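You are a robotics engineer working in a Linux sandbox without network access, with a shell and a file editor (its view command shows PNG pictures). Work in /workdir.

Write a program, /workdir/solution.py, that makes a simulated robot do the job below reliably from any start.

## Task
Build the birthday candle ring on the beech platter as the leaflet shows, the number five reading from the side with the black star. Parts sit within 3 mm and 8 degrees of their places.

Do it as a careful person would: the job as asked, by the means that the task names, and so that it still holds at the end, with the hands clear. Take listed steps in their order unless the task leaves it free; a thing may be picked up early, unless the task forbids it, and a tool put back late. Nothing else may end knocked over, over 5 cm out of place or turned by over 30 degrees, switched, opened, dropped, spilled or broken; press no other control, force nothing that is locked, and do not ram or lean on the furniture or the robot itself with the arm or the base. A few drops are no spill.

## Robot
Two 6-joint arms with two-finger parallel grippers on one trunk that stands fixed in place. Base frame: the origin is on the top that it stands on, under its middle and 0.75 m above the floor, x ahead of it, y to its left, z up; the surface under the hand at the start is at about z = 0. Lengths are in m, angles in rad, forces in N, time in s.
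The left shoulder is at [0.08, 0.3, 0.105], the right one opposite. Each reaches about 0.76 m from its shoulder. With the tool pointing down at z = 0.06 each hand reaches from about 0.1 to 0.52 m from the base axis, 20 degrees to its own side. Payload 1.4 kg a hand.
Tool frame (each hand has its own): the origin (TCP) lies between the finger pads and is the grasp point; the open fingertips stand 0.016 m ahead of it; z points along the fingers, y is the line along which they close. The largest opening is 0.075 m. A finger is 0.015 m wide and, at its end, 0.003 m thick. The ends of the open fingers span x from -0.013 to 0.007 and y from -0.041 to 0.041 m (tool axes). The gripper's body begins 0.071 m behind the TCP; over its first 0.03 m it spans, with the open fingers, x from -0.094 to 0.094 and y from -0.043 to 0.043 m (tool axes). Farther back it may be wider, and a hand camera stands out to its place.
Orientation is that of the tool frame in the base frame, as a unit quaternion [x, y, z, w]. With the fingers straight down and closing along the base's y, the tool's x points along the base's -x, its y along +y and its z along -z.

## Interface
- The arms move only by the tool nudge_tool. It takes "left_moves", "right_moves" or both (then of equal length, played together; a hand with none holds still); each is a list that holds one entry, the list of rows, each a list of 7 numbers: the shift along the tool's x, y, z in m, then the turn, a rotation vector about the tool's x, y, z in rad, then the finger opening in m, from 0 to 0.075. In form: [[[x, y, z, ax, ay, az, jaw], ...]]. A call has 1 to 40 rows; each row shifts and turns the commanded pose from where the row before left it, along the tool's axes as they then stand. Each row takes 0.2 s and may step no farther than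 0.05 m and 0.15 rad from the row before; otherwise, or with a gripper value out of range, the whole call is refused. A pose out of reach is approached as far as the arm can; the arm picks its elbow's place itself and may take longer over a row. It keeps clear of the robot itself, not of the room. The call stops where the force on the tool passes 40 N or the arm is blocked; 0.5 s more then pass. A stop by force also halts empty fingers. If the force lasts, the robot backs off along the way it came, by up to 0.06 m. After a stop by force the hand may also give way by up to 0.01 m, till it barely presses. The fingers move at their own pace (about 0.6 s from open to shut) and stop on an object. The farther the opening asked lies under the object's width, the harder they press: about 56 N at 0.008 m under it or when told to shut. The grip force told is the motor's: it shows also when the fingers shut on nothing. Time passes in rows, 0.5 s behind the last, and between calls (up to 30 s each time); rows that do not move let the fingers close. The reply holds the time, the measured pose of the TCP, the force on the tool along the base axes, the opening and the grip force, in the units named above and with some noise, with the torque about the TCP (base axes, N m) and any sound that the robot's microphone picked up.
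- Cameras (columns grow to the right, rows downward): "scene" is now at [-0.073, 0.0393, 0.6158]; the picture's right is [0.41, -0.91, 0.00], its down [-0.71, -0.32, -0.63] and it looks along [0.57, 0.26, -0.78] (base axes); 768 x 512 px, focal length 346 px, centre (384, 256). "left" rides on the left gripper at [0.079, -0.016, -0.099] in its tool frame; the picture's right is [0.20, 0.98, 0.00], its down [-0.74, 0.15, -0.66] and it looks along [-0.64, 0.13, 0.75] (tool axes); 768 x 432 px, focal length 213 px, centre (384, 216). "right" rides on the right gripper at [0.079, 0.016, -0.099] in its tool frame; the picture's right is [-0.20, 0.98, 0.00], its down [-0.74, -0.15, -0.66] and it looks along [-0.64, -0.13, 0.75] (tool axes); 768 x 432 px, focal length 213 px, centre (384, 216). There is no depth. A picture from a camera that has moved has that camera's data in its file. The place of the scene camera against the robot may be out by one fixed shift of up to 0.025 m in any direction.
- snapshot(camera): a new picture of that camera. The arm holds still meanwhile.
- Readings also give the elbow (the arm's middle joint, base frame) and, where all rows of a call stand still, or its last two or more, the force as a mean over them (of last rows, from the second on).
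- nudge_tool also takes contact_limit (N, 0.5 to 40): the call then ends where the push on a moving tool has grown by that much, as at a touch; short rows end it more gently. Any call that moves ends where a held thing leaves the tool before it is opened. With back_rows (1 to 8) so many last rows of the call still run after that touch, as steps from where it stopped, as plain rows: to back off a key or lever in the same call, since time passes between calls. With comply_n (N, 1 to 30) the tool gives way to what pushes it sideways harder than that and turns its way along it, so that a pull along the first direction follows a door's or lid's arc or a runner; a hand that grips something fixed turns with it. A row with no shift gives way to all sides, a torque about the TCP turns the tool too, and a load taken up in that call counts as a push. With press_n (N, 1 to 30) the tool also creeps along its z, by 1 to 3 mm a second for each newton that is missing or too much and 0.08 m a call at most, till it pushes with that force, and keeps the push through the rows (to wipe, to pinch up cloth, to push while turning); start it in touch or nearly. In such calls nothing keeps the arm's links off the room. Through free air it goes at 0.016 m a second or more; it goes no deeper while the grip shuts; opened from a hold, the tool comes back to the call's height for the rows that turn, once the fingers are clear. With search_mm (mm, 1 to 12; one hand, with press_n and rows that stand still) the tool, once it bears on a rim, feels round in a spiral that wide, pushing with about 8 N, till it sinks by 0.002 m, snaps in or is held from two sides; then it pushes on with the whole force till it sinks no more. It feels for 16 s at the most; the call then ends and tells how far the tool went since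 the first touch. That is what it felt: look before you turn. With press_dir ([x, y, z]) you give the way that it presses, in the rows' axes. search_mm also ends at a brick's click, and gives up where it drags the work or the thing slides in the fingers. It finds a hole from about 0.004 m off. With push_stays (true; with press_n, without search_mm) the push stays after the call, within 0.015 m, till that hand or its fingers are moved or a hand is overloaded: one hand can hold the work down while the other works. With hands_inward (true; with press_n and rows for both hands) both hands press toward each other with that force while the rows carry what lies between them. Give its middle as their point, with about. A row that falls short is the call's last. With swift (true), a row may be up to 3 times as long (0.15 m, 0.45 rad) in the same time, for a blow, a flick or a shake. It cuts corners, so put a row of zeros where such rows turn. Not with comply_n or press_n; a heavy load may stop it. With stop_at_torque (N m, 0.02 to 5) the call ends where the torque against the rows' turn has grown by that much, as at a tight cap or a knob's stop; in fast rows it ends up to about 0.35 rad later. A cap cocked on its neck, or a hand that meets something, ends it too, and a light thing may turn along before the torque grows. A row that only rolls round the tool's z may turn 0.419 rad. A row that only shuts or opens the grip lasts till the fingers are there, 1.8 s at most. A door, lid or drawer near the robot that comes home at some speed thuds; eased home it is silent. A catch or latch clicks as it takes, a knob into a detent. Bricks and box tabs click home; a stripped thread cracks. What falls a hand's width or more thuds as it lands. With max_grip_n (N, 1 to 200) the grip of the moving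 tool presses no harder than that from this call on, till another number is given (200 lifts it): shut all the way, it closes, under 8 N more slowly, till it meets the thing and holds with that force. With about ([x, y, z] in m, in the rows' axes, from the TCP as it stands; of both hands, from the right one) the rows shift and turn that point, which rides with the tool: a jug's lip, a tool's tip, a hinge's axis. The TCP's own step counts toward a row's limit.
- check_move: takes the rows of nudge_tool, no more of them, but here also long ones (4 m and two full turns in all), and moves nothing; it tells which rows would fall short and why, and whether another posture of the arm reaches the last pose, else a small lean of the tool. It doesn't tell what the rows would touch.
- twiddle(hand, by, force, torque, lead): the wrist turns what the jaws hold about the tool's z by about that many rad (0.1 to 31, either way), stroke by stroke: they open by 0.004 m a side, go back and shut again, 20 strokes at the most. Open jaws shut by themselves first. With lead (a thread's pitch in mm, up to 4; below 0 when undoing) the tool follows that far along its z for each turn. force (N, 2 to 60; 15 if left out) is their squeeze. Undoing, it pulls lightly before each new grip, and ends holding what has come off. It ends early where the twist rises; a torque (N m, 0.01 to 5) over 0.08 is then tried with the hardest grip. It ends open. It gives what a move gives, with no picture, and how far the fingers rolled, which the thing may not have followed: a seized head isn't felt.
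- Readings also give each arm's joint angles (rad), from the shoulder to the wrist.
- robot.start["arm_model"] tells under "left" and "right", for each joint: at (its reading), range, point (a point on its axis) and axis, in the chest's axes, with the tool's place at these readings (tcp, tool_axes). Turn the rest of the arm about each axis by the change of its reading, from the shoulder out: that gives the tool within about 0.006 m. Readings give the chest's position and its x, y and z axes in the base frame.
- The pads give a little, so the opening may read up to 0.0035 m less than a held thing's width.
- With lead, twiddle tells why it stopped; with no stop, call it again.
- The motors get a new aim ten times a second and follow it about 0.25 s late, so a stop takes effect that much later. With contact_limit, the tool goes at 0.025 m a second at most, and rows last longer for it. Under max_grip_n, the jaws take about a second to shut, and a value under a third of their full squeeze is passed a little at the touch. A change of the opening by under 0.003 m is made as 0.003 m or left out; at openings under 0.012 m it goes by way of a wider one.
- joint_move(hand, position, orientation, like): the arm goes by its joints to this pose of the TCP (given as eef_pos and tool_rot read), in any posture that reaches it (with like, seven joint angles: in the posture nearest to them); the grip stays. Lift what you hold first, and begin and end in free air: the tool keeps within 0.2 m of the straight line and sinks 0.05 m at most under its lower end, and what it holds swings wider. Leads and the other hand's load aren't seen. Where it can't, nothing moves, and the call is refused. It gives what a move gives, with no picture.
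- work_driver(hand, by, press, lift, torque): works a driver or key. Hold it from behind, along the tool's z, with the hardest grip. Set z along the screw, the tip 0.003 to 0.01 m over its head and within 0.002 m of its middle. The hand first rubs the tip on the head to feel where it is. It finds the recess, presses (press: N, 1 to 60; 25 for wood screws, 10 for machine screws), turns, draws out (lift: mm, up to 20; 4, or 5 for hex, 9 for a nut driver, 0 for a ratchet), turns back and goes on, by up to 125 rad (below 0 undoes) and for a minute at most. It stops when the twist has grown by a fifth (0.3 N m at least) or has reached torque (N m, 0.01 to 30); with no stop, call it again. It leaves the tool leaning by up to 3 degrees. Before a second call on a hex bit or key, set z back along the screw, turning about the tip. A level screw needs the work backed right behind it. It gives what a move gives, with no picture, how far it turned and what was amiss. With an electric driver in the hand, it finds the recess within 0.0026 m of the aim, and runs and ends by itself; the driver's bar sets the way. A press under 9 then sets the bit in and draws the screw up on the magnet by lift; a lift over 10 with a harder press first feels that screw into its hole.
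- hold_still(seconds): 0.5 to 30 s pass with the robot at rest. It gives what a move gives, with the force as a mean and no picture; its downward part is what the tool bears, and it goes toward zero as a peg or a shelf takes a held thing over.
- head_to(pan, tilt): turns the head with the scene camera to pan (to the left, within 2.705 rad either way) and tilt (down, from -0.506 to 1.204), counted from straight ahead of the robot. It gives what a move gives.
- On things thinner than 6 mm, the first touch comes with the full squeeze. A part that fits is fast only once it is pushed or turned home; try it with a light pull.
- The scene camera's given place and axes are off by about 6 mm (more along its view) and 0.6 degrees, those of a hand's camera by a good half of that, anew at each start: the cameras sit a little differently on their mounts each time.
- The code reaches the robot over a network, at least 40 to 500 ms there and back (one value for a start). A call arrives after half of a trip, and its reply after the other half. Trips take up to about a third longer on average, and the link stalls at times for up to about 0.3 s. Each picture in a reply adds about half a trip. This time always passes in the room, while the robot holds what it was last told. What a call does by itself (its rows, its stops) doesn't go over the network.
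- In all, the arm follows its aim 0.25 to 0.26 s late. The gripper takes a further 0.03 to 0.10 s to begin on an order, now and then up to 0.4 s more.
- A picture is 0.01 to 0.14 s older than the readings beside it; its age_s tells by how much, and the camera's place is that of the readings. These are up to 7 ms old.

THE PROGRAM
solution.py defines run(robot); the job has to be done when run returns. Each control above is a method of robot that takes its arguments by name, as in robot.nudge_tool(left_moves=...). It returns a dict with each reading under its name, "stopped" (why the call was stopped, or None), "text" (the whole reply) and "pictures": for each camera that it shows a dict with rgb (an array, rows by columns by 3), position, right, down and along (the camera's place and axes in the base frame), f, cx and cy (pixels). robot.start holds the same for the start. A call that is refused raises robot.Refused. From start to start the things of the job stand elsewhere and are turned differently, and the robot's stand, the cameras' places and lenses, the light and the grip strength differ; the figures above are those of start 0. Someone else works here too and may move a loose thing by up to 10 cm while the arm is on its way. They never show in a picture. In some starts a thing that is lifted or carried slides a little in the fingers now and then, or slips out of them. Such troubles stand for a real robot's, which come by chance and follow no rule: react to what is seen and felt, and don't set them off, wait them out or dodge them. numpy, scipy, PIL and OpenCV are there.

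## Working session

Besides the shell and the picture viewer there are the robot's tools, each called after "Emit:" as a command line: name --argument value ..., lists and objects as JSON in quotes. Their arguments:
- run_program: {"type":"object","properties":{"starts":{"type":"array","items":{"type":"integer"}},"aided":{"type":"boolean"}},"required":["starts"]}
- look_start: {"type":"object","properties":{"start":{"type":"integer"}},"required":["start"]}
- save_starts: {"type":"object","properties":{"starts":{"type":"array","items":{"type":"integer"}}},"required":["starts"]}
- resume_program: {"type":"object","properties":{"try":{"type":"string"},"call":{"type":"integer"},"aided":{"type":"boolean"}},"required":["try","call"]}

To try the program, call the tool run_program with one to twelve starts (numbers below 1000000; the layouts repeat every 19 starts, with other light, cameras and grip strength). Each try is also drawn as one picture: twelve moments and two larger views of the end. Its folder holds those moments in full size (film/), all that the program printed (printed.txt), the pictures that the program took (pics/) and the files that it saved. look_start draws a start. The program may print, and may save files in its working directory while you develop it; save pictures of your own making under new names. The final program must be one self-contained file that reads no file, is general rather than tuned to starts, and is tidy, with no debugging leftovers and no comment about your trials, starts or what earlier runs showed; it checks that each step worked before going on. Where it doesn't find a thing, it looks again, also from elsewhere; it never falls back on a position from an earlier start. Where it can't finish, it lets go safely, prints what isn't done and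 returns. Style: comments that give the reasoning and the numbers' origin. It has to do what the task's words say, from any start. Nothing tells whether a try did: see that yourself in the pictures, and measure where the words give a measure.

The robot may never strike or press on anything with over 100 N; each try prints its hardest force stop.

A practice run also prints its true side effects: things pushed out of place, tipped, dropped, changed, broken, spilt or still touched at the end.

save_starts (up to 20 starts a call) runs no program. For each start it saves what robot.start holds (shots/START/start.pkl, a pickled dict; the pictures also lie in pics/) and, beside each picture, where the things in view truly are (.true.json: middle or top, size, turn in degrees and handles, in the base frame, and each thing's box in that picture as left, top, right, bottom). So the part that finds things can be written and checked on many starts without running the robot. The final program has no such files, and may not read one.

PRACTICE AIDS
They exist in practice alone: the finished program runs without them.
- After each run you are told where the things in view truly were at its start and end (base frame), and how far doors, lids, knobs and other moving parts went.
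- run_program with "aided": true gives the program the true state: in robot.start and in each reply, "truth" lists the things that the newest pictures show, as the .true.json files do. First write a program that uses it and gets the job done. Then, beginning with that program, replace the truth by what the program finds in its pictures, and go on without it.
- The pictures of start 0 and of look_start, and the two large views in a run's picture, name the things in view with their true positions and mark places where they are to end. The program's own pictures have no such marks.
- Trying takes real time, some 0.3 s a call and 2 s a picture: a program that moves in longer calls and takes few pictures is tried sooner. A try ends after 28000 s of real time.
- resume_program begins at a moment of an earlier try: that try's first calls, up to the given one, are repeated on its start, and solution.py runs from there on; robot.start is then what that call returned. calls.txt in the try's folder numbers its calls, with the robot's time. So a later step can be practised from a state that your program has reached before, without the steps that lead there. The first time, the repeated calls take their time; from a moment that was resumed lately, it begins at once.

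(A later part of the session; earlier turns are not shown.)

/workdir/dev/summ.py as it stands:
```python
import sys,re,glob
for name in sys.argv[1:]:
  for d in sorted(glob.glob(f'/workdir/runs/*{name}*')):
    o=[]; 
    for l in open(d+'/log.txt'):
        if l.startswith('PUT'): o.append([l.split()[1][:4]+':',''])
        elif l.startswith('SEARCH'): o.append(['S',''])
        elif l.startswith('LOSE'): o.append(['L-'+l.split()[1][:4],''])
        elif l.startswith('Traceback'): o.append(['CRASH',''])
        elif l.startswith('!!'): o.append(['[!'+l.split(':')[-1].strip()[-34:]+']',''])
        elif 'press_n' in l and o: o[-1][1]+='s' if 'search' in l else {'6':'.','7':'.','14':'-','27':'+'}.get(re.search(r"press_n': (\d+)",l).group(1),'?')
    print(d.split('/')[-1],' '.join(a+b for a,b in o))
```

View /workdir/runs/023_start200/film.png

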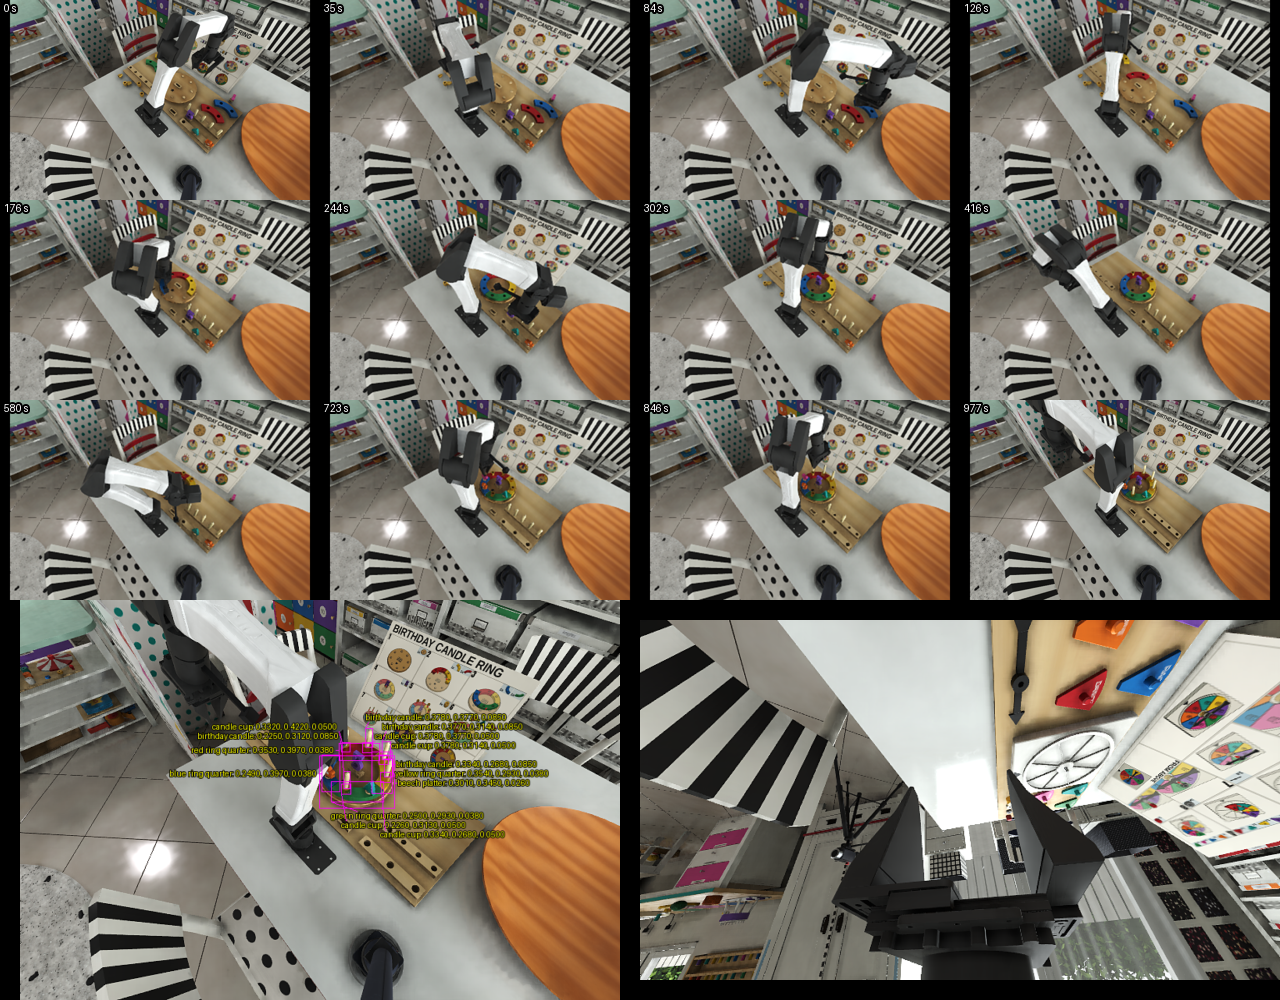

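```bash
cd /workdir && cp -r src cache/src_run023 && ls runs/023_start200 runs/023_start200/film | head -40; python3 dev/summ.py 023 | cut -c1-170 | head -70
```

```text
runs/023_start200:
calls.txt
film
film.png
log.txt
pics
printed.txt
solution.py
views.pkl

runs/023_start200/film:
00_0s.png
01_35s.png
02_84s.png
03_126s.png
04_176s.png
05_244s.png
06_302s.png
07_416s.png
08_580s.png
09_723s.png
10_846s.png
11_977s.png
023_start192 S red:.- yell:.- blue:.- gree:.- five:.- cup:.- cup:...- cup:.- cup:.- cup:.- flow:.- tree:.- hear:.- cand:..- cand:..- cand:..- cand:..- cand:..- [!!! the r
023_start194 S red:.- yell:.- blue:.- L-gree [!e green quarter isn't where it was] S gree:.- five:..- cup:.- cup:.- cup:.- cup:...- cup:..- flow:.- tree:.- hear:..- cand:
023_start198 S red:.- yell:.- blue:.- gree:.- five:.- cup:.- cup:.- cup:.- cup:...- cup:. flow:...- tree:.- hear:.- cand:.- cand:...- cand:...- cand:..- cand:....- [!!! t
023_start199 S red:.- L-yell [! yellow quarter isn't where it was] S yell:.- blue:.- gree:.- five:.- cup:.- cup:.- cup:.- cup:..- cup:..- flow:..- tree:.- hear:..- cand:.
023_start200 S red:.- yell:.- blue:.- gree:.- five:.- cup:.- cup:.- cup:.- cup:...- [!up can't be put down as it is held] top:. cup:. cup:. flow:.- tree:..- hear:..- cand
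023_start201 S red:.- yell:. blue:.- gree:.- five:.- cup:.- cup:.- cup:...- cup:...- cup:.- flow:.- tree:....- top:. hear:.- cand:..- cand:..- cand:..- cand:..- cand:..- 
```

```bash
cd /workdir && cat src/10_kin.py src/30_models.py
```

```text
from contextlib import suppress
from copy import copy
from itertools import islice

import cv2
import numpy as np
from scipy.spatial import ConvexHull
from scipy.spatial.transform import Rotation

MM = 1e-3
DEG = np.pi / 180
UP = np.array([0.0, 0.0, 1.0])
HANDS = ("left", "right")


# ======================================================================================
# Poses: 4x4 matrices, alone or in stacks
# ======================================================================================

def pose(position=(0, 0, 0), rotation=np.eye(3)):
    position, rotation = np.asarray(position, float), np.asarray(rotation, float)
    T = np.zeros(np.broadcast_shapes(position.shape[:-1], rotation.shape[:-2]) + (4, 4))
    T[..., :3, :3], T[..., :3, 3], T[..., 3, 3] = rotation, position, 1
    return T


def turn(axis, angle):
    """Rotation matrices about coordinate axis 0, 1 or 2."""
    angle = np.asarray(angle, float)
    i, j = (axis + 1) % 3, (axis + 2) % 3
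    R = np.zeros(angle.shape + (3, 3))
    R[..., axis, axis] = 1
    R[..., i, i] = R[..., j, j] = np.cos(angle)
    R[..., j, i] = np.sin(angle)
    R[..., i, j] = -np.sin(angle)
    return R


def level(x=0.0, y=0.0, z=0.0, yaw=0.0):
    return pose((x, y, z), turn(2, yaw))


def inv(T):
    Rt = np.swapaxes(T[..., :3, :3], -1, -2)
    return pose(-(Rt @ T[..., :3, 3:])[..., 0], Rt)


def apply(T, points):
    return points @ np.swapaxes(T[..., :3, :3], -1, -2) + (T[:3, 3] if T.ndim == 2 else T[..., None, :3, 3])


def rotvec(R):
    return Rotation.from_matrix(R).as_rotvec()


def tilt_of(T):
    """The angle between a pose's z axis and the vertical."""
    return np.arccos(np.clip(T[..., 2, 2], -1, 1))


def nudged(T, step):
    """T shifted by step[:3] and turned about its own origin by step[3:], in the outer frame's axes."""
    return pose(T[:3, 3] + step[:3], Rotation.from_rotvec(step[3:]).as_matrix() @ T[:3, :3])


def step_to(A, B):
    """The step for which nudged(A, step) is B."""
    return np.r_[B[:3, 3] - A[:3, 3], rotvec(B[:3, :3] @ A[:3, :3].T)]


def shifted(T, shift):
    return pose(T[..., :3, 3] + shift, T[..., :3, :3])


def yaw_of(T):
    return np.arctan2(T[..., 1, 0], T[..., 0, 0])


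def wrap(angle):
    return (angle + np.pi) % (2 * np.pi) - np.pi


def unit(v):
    return v / np.maximum(np.linalg.norm(v, axis=-1, keepdims=True), 1e-12)


def size(v):
    return np.linalg.norm(v, axis=-1)


# ======================================================================================
# The arm's kinematics. All figures are read off robot.start["arm_model"]. The six joints
# are counted so that both arms share one set of formulas: swing, shoulder, elbow, wrist
# pitch, wrist lean (0 = in the arm's plane) and roll.
# ======================================================================================

ARM_BASE = {"left": np.array([0.06, 0.3, 0.105]), "right": np.array([0.06, -0.3, 0.105])}
SHOULDER_OUT, UPPER_ARM, FOREARM, FOREARM_BEND, WRIST = 0.02, 0.264, 0.25224, -0.2402, 0.074
TOOL_FROM_WRIST = np.array([0.044, 0.0, 0.1663])
FINGERS_DOWN = np.diag([-1.0, 1.0, -1.0])
JOINT_MIN = np.array([-2.58, -1.535, 0.035, -1.535, -1.535, -2.059])
JOINT_MAX = np.array([2.58, 2.059, 3.054, 1.535, 1.535, 2.059])


def tool_axes(yaw, pitch=0.0, lean=0.0):
    """Fingers down with the camera looking along yaw; pitch tips the fingers that way, lean to the side."""
    return turn(2, yaw) @ turn(1, -np.asarray(pitch)) @ turn(0, lean) @ FINGERS_DOWN


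def arm_frames(hand, q):
    """Frames of the six links, each with its origin on its joint's axis, then the tool's frame."""
    q = np.moveaxis(np.asarray(q), -1, 0)
    swing = pose(ARM_BASE[hand], turn(2, q[0]))
    upper = swing @ pose((SHOULDER_OUT, 0, 0), turn(1, q[1]))
    fore = upper @ pose((0, 0, UPPER_ARM), turn(1, q[2] + FOREARM_BEND))
    pitch = fore @ pose((0, 0, FOREARM), turn(1, q[3] - FOREARM_BEND - np.pi))
    lean = pitch @ pose((0, 0, -WRIST), turn(0, q[4]))
    roll = lean @ pose((0, 0, 0), turn(2, q[5]))
    return swing, upper, fore, pitch, lean, roll, roll @ pose(FINGERS_DOWN @ TOOL_FROM_WRIST, FINGERS_DOWN)


def tool_pose(hand, q):
    return arm_frames(hand, q)[-1]


def joint_room(q):
    """How far (rad) joint angles stay inside their limits; < 0: out of reach. A nearly straight elbow can't
    follow small moves: its room is the reach left until it is bent by only 0.2 rad, in forearm lengths."""
    bend = np.maximum(q[..., 2] + FOREARM_BEND, 0)
    return np.minimum(np.minimum(q - JOINT_MIN, JOINT_MAX - q).min(-1), (bend ** 2 - 0.2 ** 2) / 4)


def joints_for(hand, T):
    """Elbow-up joint angles for tool poses; with a straight elbow where they are too far away."""
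    R = T[..., :3, :3] @ FINGERS_DOWN
    centre = T[..., :3, 3] - T[..., :3, :3] @ TOOL_FROM_WRIST - ARM_BASE[hand]
    swing = np.arctan2(centre[..., 1], centre[..., 0])
    R = turn(2, -swing) @ R
    lean = -np.arcsin(np.clip(R[..., 1, 2], -1, 1))
    pitch = np.arctan2(R[..., 0, 2], R[..., 2, 2])
    roll = np.arctan2(R[..., 1, 0], R[..., 1, 1])
    out = np.hypot(centre[..., 0], centre[..., 1]) - SHOULDER_OUT + WRIST * np.sin(pitch)
    high = centre[..., 2] + WRIST * np.cos(pitch)
    cos_bend = (out ** 2 + high ** 2 - UPPER_ARM ** 2 - FOREARM ** 2) / (2 * UPPER_ARM * FOREARM)
    bend = np.arccos(np.clip(cos_bend, -1, 1))
    shoulder = np.arctan2(out, high) - np.arctan2(FOREARM * np.sin(bend), UPPER_ARM + FOREARM * np.cos(bend))
    elbow = bend - FOREARM_BEND
    return np.stack([swing, shoulder, elbow, pitch + np.pi - shoulder - elbow, lean, roll], -1)


def read_pose(reply, hand):
    return pose(reply[hand + "_eef_pos"], Rotation.from_quat(reply[hand + "_tool_rot"]).as_matrix())


def rows_along(poses, jaws):
    """The rows of nudge_tool that lead from each pose to the next."""
    rows = []
    for A, B, jaw in zip(poses, poses[1:], np.broadcast_to(jaws, len(poses) - 1)):
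        D = inv(A) @ B
        rows.append([float(v) for v in (*D[:3, 3], *rotvec(D[:3, :3]), jaw)])
    return rows


def straight(A, B, max_shift=0.03, max_turn=0.12):
    """Poses on the straight way from A to B, both included."""
    step = step_to(A, B)
    count = int(max(1, np.ceil(size(step[:3]) / max_shift), np.ceil(size(step[3:]) / max_turn)))
    return [nudged(A, step * k / count) for k in range(count + 1)]


# ======================================================================================
# The kit and its parts. Sizes (mm) were measured by fitting these models to hand-camera
# pictures from many sides. The program works in the kit's frame: origin on the table
# under the platter's middle, x away from the black star, y to the left, z up.
# ======================================================================================

BOARD_TOP, PLATTER_TOP, SLOT_TOP, PEG_TOP, QUARTER_THICK = 11.0, 29.2, 41.1, 34.2, 18.0
RING_RADIUS = 83.0      # pegs below and holes above share this circle, 45 degrees apart
QUARTER_OUT = 76.0      # a quarter's own origin lies this far from its arc's centre, under its centroid
STEM = 10.0             # cups and figures stand on round stems of this length
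BORE = 14.0             # how deep a candle goes into its cup


def on_ring(degrees, radius=RING_RADIUS):
    return radius * np.cos(degrees * DEG), radius * np.sin(degrees * DEG)


def slot_frame(x, y, z0, z1, rim):
    return Prism(box(-5 - rim, 5 + rim, -15 - rim, 15 + rim) + (x, y), z0, z1, sharp="top sides",
                 holes=[box(-5.25, 5.25, -15.25, 15.25) + (x, y)])


def rack(outline, top, holes, radius):
    return Prism(outline, BOARD_TOP, top, holes=[circle(radius, *hole) for hole in holes], sharp="top sides")


CUP_RACK, CANDLE_RACK = [(-110, 102 + 54 * k) for k in range(5)], [(-66, -140 - 44 * k) for k in range(5)]
FIGURE_RACK, FIVE_RACK = [(-132, -170 - 73 * k) for k in range(3)], [(-132, -95)]
BOARD = Body(Shape([
    Prism(box(-159.7, 139.3, -339.5, 339.5), 0, BOARD_TOP, sharp="top"),
    slot_frame(*FIVE_RACK[0], BOARD_TOP, 22.2, 5.7),
    rack(box(-124.7, -95.2, 85.1, 334.7), 21.2, CUP_RACK, 8.3),
    rack(box(-78.7, -53.3, -330.8, -125.2), 27, CANDLE_RACK, 6.7),
    rack(box(-146.7, -117.3, -332.4, -153.3), 21, FIGURE_RACK, 8.4),
], spacing=1.5 * MM), np.eye(4))
STAR = np.array([on_ring(36 * k, 5.4 if k % 2 else 12.8) for k in range(10)]) + (-42, 0)
PLATTER = Shape([
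    Prism(circle(110), BOARD_TOP, PLATTER_TOP, sharp="top", rounded=(0, 1.8)),
    Prism(STAR, PLATTER_TOP - 0.4, PLATTER_TOP + 0.4, sharp="top"),
    slot_frame(0, 0, PLATTER_TOP, SLOT_TOP, 6.4),
    *[Prism(circle(7.9, *on_ring(22.5 + 45 * k)), PLATTER_TOP, PEG_TOP, sharp="top") for k in range(8)],
], spacing=1.5 * MM)
KIT = [BOARD, Body(PLATTER, np.eye(4))]   # as it is handed over; the platter lies loose and may shift

# Flat figures are drawn as seen from the front (the star's side): u to the right, v up.
UPRIGHT = pose(rotation=[[0, 0, -1], [-1, 0, 0], [0, 1, 0]])
ACROSS_FACES, ACROSS_SIDES = turn(2, 90 * DEG), np.eye(3)   # frames whose y is the fingers' closing line
ON_BACK, ON_FRONT, ON_HEAD = turn(1, 90 * DEG), turn(1, -90 * DEG), turn(1, 180 * DEG)


def mirrored(half):
    half = np.array(half, float)
    return np.r_[half, (half * (-1, 1))[half[:, 0] > 0][::-1]]


def flat(outline, thickness, paint="wood"):
    return Prism(outline, -thickness / 2, thickness / 2, paint, frame=UPRIGHT)


class Kind:
    """One kind of part. Its own z points up when it is in place, with the origin in its foot.
    rests: how it can stand or lie on a flat top, the upright way first.
    grips: where the pads may take it: (point in mm, frame whose y they close along, width in mm, cost).
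    pinches: grips that sit askew and serve only to fetch it from where no square grip can get.
    rack: the holes (mm) that are meant to hold it on the board.
    turns: in how many steps of a full turn about z it looks the same (24 stands for round)."""

    def __init__(self, name, paint, prisms, rests, grips, turns, rack=(), pinches=()):
        self.name, self.paint, self.shape, self.turns = name, paint, Shape(prisms), turns
        self.grips, self.pinches = grips, pinches
        self.spins = pose(rotation=turn(2, np.arange(turns) * 2 * np.pi / turns))
        self.skin = np.vstack([prism.skin(3 * MM) for prism in prisms])
        points = np.random.default_rng(0).uniform(self.shape.low, self.shape.high, (4000, 3))
        depth = np.min([prism.distance(points) for prism in prisms if prism.paint == paint], 0)
        self.core = points[depth < -1.5 * MM][:80]   # well inside the painted volume
        self.rests = [self.resting(R) for R in rests]
        self.leanings = [self.resting(turn(1, a * DEG)) for a in range(15, 180 if turns > 1 else 360, 15)]
        self.seats = [level(x * MM, y * MM, BOARD_TOP * MM) for x, y in rack]

    def alike(self, T, like):
        """Of the poses in which the part looks as it does at T, the one that is nearest to `like`."""
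        R = T[:3, :3].T @ like[:3, :3]
        angle, step = np.arctan2(R[1, 0] - R[0, 1], R[0, 0] + R[1, 1]), 2 * np.pi / self.turns
        return T @ level(yaw=angle if self.turns > 2 else step * round(angle / step))

    def resting(self, R):
        """The pose with this attitude that has the middle over the origin and the lowest point at z = 0."""
        return pose((*-(R @ self.shape.middle)[:2], -(self.skin @ R[2]).min()), R)


def quarter(paint):
    arcs = np.r_[circle(100, -QUARTER_OUT, 0, -44.4, 44.4), circle(66.1, -QUARTER_OUT, 0, 44.4, -44.4)]
    holes = [circle(8.15, *np.subtract(on_ring(a), (QUARTER_OUT, 0))) for a in (-22.5, 22.5)]
    grips = [((*np.subtract(on_ring(a, 83), (QUARTER_OUT, 0)), 10), turn(2, (90 + a) * DEG), 34, abs(a) / 20)
             for a in (0, -12, 12, -32, 32)]
    return Kind(paint + " quarter", paint, [Prism(arcs, 0, QUARTER_THICK, paint, holes, rounded=(0.9, 0))], [np.eye(3)], grips, 1)


def stem(paint):
    return Prism(circle(7.8), 0, STEM, paint, rounded=(1.2, 0))


def figure(name, paint, outline, thickness, widest):
    prisms = [flat(outline, thickness, paint), Prism(circle(11), STEM, 14, rounded=(0.8, 0)), stem("wood")]
    grips = [((0, 0, 27), ACROSS_FACES, thickness, 0), ((0, 0, 36), ACROSS_FACES, thickness, 0.3),
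             ((0, 0, widest[0]), ACROSS_SIDES, widest[1], 3)]
    return Kind(name, paint, prisms, [np.eye(3), turn(1, 97 * DEG)], grips, 2, FIGURE_RACK)   # the collar props it


PETALS = np.array([(13.1 + 6.6 * abs(np.cos(3 * a))) * np.array([np.sin(a), np.cos(a)]) + (0, 30.5)
                   for a in np.arange(-160, 161, 5) * DEG])
DIGIT = np.r_[[(-14.6, 44.5), (-14.6, 77.9), (15.8, 77.9), (15.8, 68.4), (-5.4, 68.4)],
              circle(18.8, -0.9, 37.2, 103, -154), circle(9.1, -0.9, 37.2, -154, 125)]

RED, YELLOW, BLUE, GREEN = QUARTERS = [quarter(paint) for paint in ("red", "yellow", "blue", "green")]
HEART = figure("heart", "pink", mirrored([(2, 14), (11.2, 23.8), (17, 29.5), (19.5, 34.8), (20.1, 37.5), (18.7, 42.1),
                                          (14.9, 45.7), (11.1, 46.9), (6.8, 46.7), (3.2, 44.4), (0, 39.8)]), 12, (37, 40))
TREE = figure("tree", "teal", mirrored([(18.5, 14.7), (6.7, 27.5), (13.5, 27.5), (3.9, 39.5), (8.5, 39.5), (0, 52.2)]),
              11.7, (16, 37))
FLOWER = figure("flower", "orange", np.r_[PETALS, [(5, 14), (-5, 14)]], 11.5, (40, 35))
FIVE = Kind("five", "purple",
            [flat(DIGIT, 11.7, "purple"), flat(box(-19, 19, 13.7, 19.9), 13.7), flat(box(-14.5, 14.5, 0, 13.7), 9)],
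            [np.eye(3), ON_BACK, ON_FRONT],
            [((0, 0, 48), ACROSS_FACES, 11.7, 0), ((0, 0, 54), ACROSS_FACES, 11.7, 0.3),
             ((0, -0.6, 73), ACROSS_SIDES, 30.4, 3), ((0, 0, 18), ACROSS_SIDES, 38, 3.5)], 1, FIVE_RACK)
CUP = Kind("cup", "brass", [Prism(circle(12), STEM, 26.2, "brass", [circle(6.1)], rounded=(0.7, 0)), stem("brass")],
           [np.eye(3), ON_BACK, ON_HEAD], [((0, 0, 19.5), ACROSS_SIDES, 24, 0), ((0, 0, 15), ACROSS_SIDES, 24, 0.7)], 24,
           CUP_RACK, [((0, 0, 20), turn(0, cant * DEG), 25, abs(cant) / 8) for cant in (-20, -10, 10, 20)])   # it topples at 25
CANDLE = Kind("candle", "wax",
              [Prism(circle(6.1), 0, 65.8, "wax", sharp="sides bottom", rounded=(1.3, 0)), Cone(6.1, 65.8, 75, "wax")],
              [np.eye(3), ON_BACK], [((0, 0, 38), ACROSS_SIDES, 12, 0), ((0, 0, 54), ACROSS_SIDES, 12, 0.4)], 24,
              CANDLE_RACK)


class Part(Body):
    def __init__(self, kind, T):
        super().__init__(kind.shape, T)
        self.kind, self.place = kind, None   # place: the Place that it has been put in


class Place:
    """Where a part is to go: at `seat` on the thing in the place `on`, or in the kit's frame.
    depth: how far (mm) the part sinks from the first touch of the rims until it is home."""

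    def __init__(self, name, kind, seat, depth, on=None):
        self.name, self.kind, self.seat, self.depth, self.on, self.part = name, kind, seat, depth * MM, on, None

    @property
    def pose(self):
        return self.on.part.pose @ self.seat if self.on else self.seat

    @property
    def is_open(self):
        return self.part is None and self.on.part is not None

    def takes(self, T):
        """Whether a part at T is in this place: within two thirds of the 3 mm and 8 degrees allowed."""
        miss = step_to(T, self.kind.alike(self.pose, T))
        return size(miss[:3]) < 2 * MM and size(miss[3:]) < 5.3 * DEG


def leaflet_steps(platter):
    """The places in the order of the leaflet's steps 2 to 7; step 1 is the bare platter. Angles count
    to the left from the side opposite the star."""
    base = Place("platter", None, np.eye(4), 0)
    base.part = platter
    ring = {a: Place(kind.name, kind, level(*np.multiply(on_ring(a, QUARTER_OUT), MM), PLATTER_TOP * MM, a * DEG),
                     PEG_TOP - PLATTER_TOP, base) for kind, a in ((RED, 45), (YELLOW, -45), (BLUE, 135), (GREEN, -135))}

    def hole(kind, a):
        middle = min(ring, key=lambda b: abs(a - b))
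        x, y = on_ring(a - middle)
        seat = level(*np.array([x - QUARTER_OUT, y, QUARTER_THICK - STEM]) * MM, -middle * DEG)   # parallel to the five
        return Place(f"{kind.name} at {a} degrees", kind, seat, STEM, ring[middle])

    five = Place("five", FIVE, level(z=PLATTER_TOP * MM), SLOT_TOP - PLATTER_TOP, base)
    cups = [hole(CUP, a) for a in (22.5, -22.5, 67.5, -67.5, -157.5)]
    figures = [hole(FLOWER, 157.5), hole(TREE, -112.5), hole(HEART, 112.5)]
    candles = [Place("candle in the " + cup.name, CANDLE, level(z=(26 - BORE) * MM), BORE, cup) for cup in cups]
    return [*ring.values(), five, *cups, *figures, *candles]


# ======================================================================================
# The hand and the arm as solids, measured from the cameras' pictures of each other.
# ======================================================================================

OPEN = 0.075
MOUNT = {"left": pose(np.array([79.06, -16.47, -100.0]) * MM, Rotation.from_rotvec([-0.5997, -0.4871, 1.3038]).as_matrix()),
         "right": pose(np.array([79.12, 16.33, -98.6]) * MM, Rotation.from_rotvec([-0.5142, -0.6323, 1.6894]).as_matrix())}

# A finger is a wedge with a flat front. Sections across it (tool axes, mm): z, x of its back, thickness.
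FINGER_FRONT, FLARE = 6.7, 0.066   # behind the TCP the inner faces draw apart, by this much for each mm
FINGER = np.array([(15.9, -4.7, 2.55), (0, -18.5, 5.3), (-11, -28.5, 7.3), (-38, -53.3, 18.6), (-45, -70, 24),
                   (-52, -90, 28), (-72, -97, 28)])
FINGER_HULLS = [Hull([(x, w, z) for z, back, thick in FINGER[k:k + 2] for x in (FINGER_FRONT, back)
                      for w in (max(-FLARE * z, 0), thick)]) for k in range(len(FINGER) - 1)]
PALM_HULL = Hull([(x, y, z) for x in (-97, 13) for y in (-47, 47) for z in (-57, -190)])


def finger_balls():
    """Rows of x, y, z, radius on the finger at +y, less than a candle's width apart. The radius is the
    room that the finger needs: 2 mm at the tip, more higher up, where a lean of the hand tells more."""
    balls = []
    for z in (15.9, 11, 5, -2, -10, -19, -28, -38, -46, -54, -66):
        back, thick = (np.interp(-z, -FINGER[:, 0], FINGER[:, k]) for k in (1, 2))
        balls += [(x, w, z, 2 + 0.06 * (15.9 - z)) for w in np.linspace(0, thick, 2 + (thick > 15))
                  for x in np.linspace(back, FINGER_FRONT, int((FINGER_FRONT - back) / (9 - z / 5)) + 2)]
    return np.array(balls) * MM


FINGER_BALLS = finger_balls()
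PALM_BALLS = np.array([(x, y, -80, 28) for x in (-77, -44, -11) for y in (-26, 0, 26)]          # rails
                      + [(-44, 0, z, 38) for z in (-115, -145, -175)]                           # motors
                      + [(x, 0, -114, 18) for x in (10, 35, 60)]) * MM                          # camera stalk


def ball_row(start, end, radius, spacing=35):
    centres = np.linspace(start, end, int(size(np.subtract(end, start)) / spacing) + 2)
    return np.c_[centres, np.full(len(centres), radius)] * MM


def trunk(pole, half_length, half_width, height):
    """The head's pole and the arms' feet, in the base frame."""
    feet = [Prism(box(-half_length, half_length, -half_width, half_width) + base[:2] / MM, 0, height) for base in ARM_BASE.values()]
    return Shape([Prism(circle(pole, -5, 0), 0, 700), *feet], spacing=0.02)


# Balls in the frames of arm_frames: column, upper arm, forearm and wrist.
LINK_BALLS = [ball_row((0, 0, -85), (0, 0, -50), 38),
              np.r_[ball_row((0, 0, 0), (0, 0, 25), 44), ball_row((0, 0, 70), (0, 0, 220), 32)],
              np.r_[ball_row((0, 0, 0), (-60, 0, 10), 48), ball_row((-47, 0, 60), (-9, 0, 215), 35)],
              np.r_[ball_row((0, 0, 0), (0, 0, -25), 42), ball_row((55, 0, -74), (0, 0, -74), 42)]]
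TRUNK = trunk(55, 37, 100, 8)

# The robot's guard halts a hand that comes near the trunk or an upper arm. It goes by the readings and by
# solids of its own; the ones here are fitted to the answers of check_move and match them to about 5 mm.
GUARDED_TRUNK = trunk(41, 30, 106, 59)
GUARDED_ARM = np.r_[ball_row((15, 0, 29), (-33, 0, 250), 35, 17), np.array([(2, 0, 2, 46)]) * MM]


def guarded_hand(hand, jaw):
    half = jaw / MM / 2
    side = np.array([(-1.5, half + 23, 9, 10), (-34, half + 12, -17, 12), (-73, 41, -70, 28), (-10, 44, -60, 25)])
    camera = (78, 19 * np.sign(MOUNT[hand][1, 3]), -114, 20)
    return np.vstack([side, side * (1, -1, 1, 1), camera, (-42, 0, -117, 33), (-47, 0, -183, 38)]) * MM


def hand_balls(hand, jaw):
    """Rows of x, y, z, radius in the tool's frame."""
    finger = FINGER_BALLS + (0, jaw / 2, 0, 0)
    camera = np.r_[MOUNT[hand][:3, 3] + (0.01, 0, -0.011), 0.025]
    return np.vstack([finger, finger * (1, -1, 1, 1), PALM_BALLS, camera])


def moved_balls(T, balls):
    centres = apply(T, balls[:, :3])
    return np.concatenate([centres, np.broadcast_to(balls[:, 3:], centres.shape[:-1] + (1,))], -1)


def pair_clearance(a, b):
    """The least gap between two sets of balls; the first may be a stack of sets."""
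    squares = (a[..., :3] ** 2).sum(-1)[..., None] + (b[..., :3] ** 2).sum(-1)[..., None, :]
    squares = squares - 2 * a[..., :3] @ np.swapaxes(b[..., :3], -1, -2)
    return (np.sqrt(np.maximum(squares, 0)) - a[..., 3:] - b[..., None, :, 3]).min((-1, -2))
```

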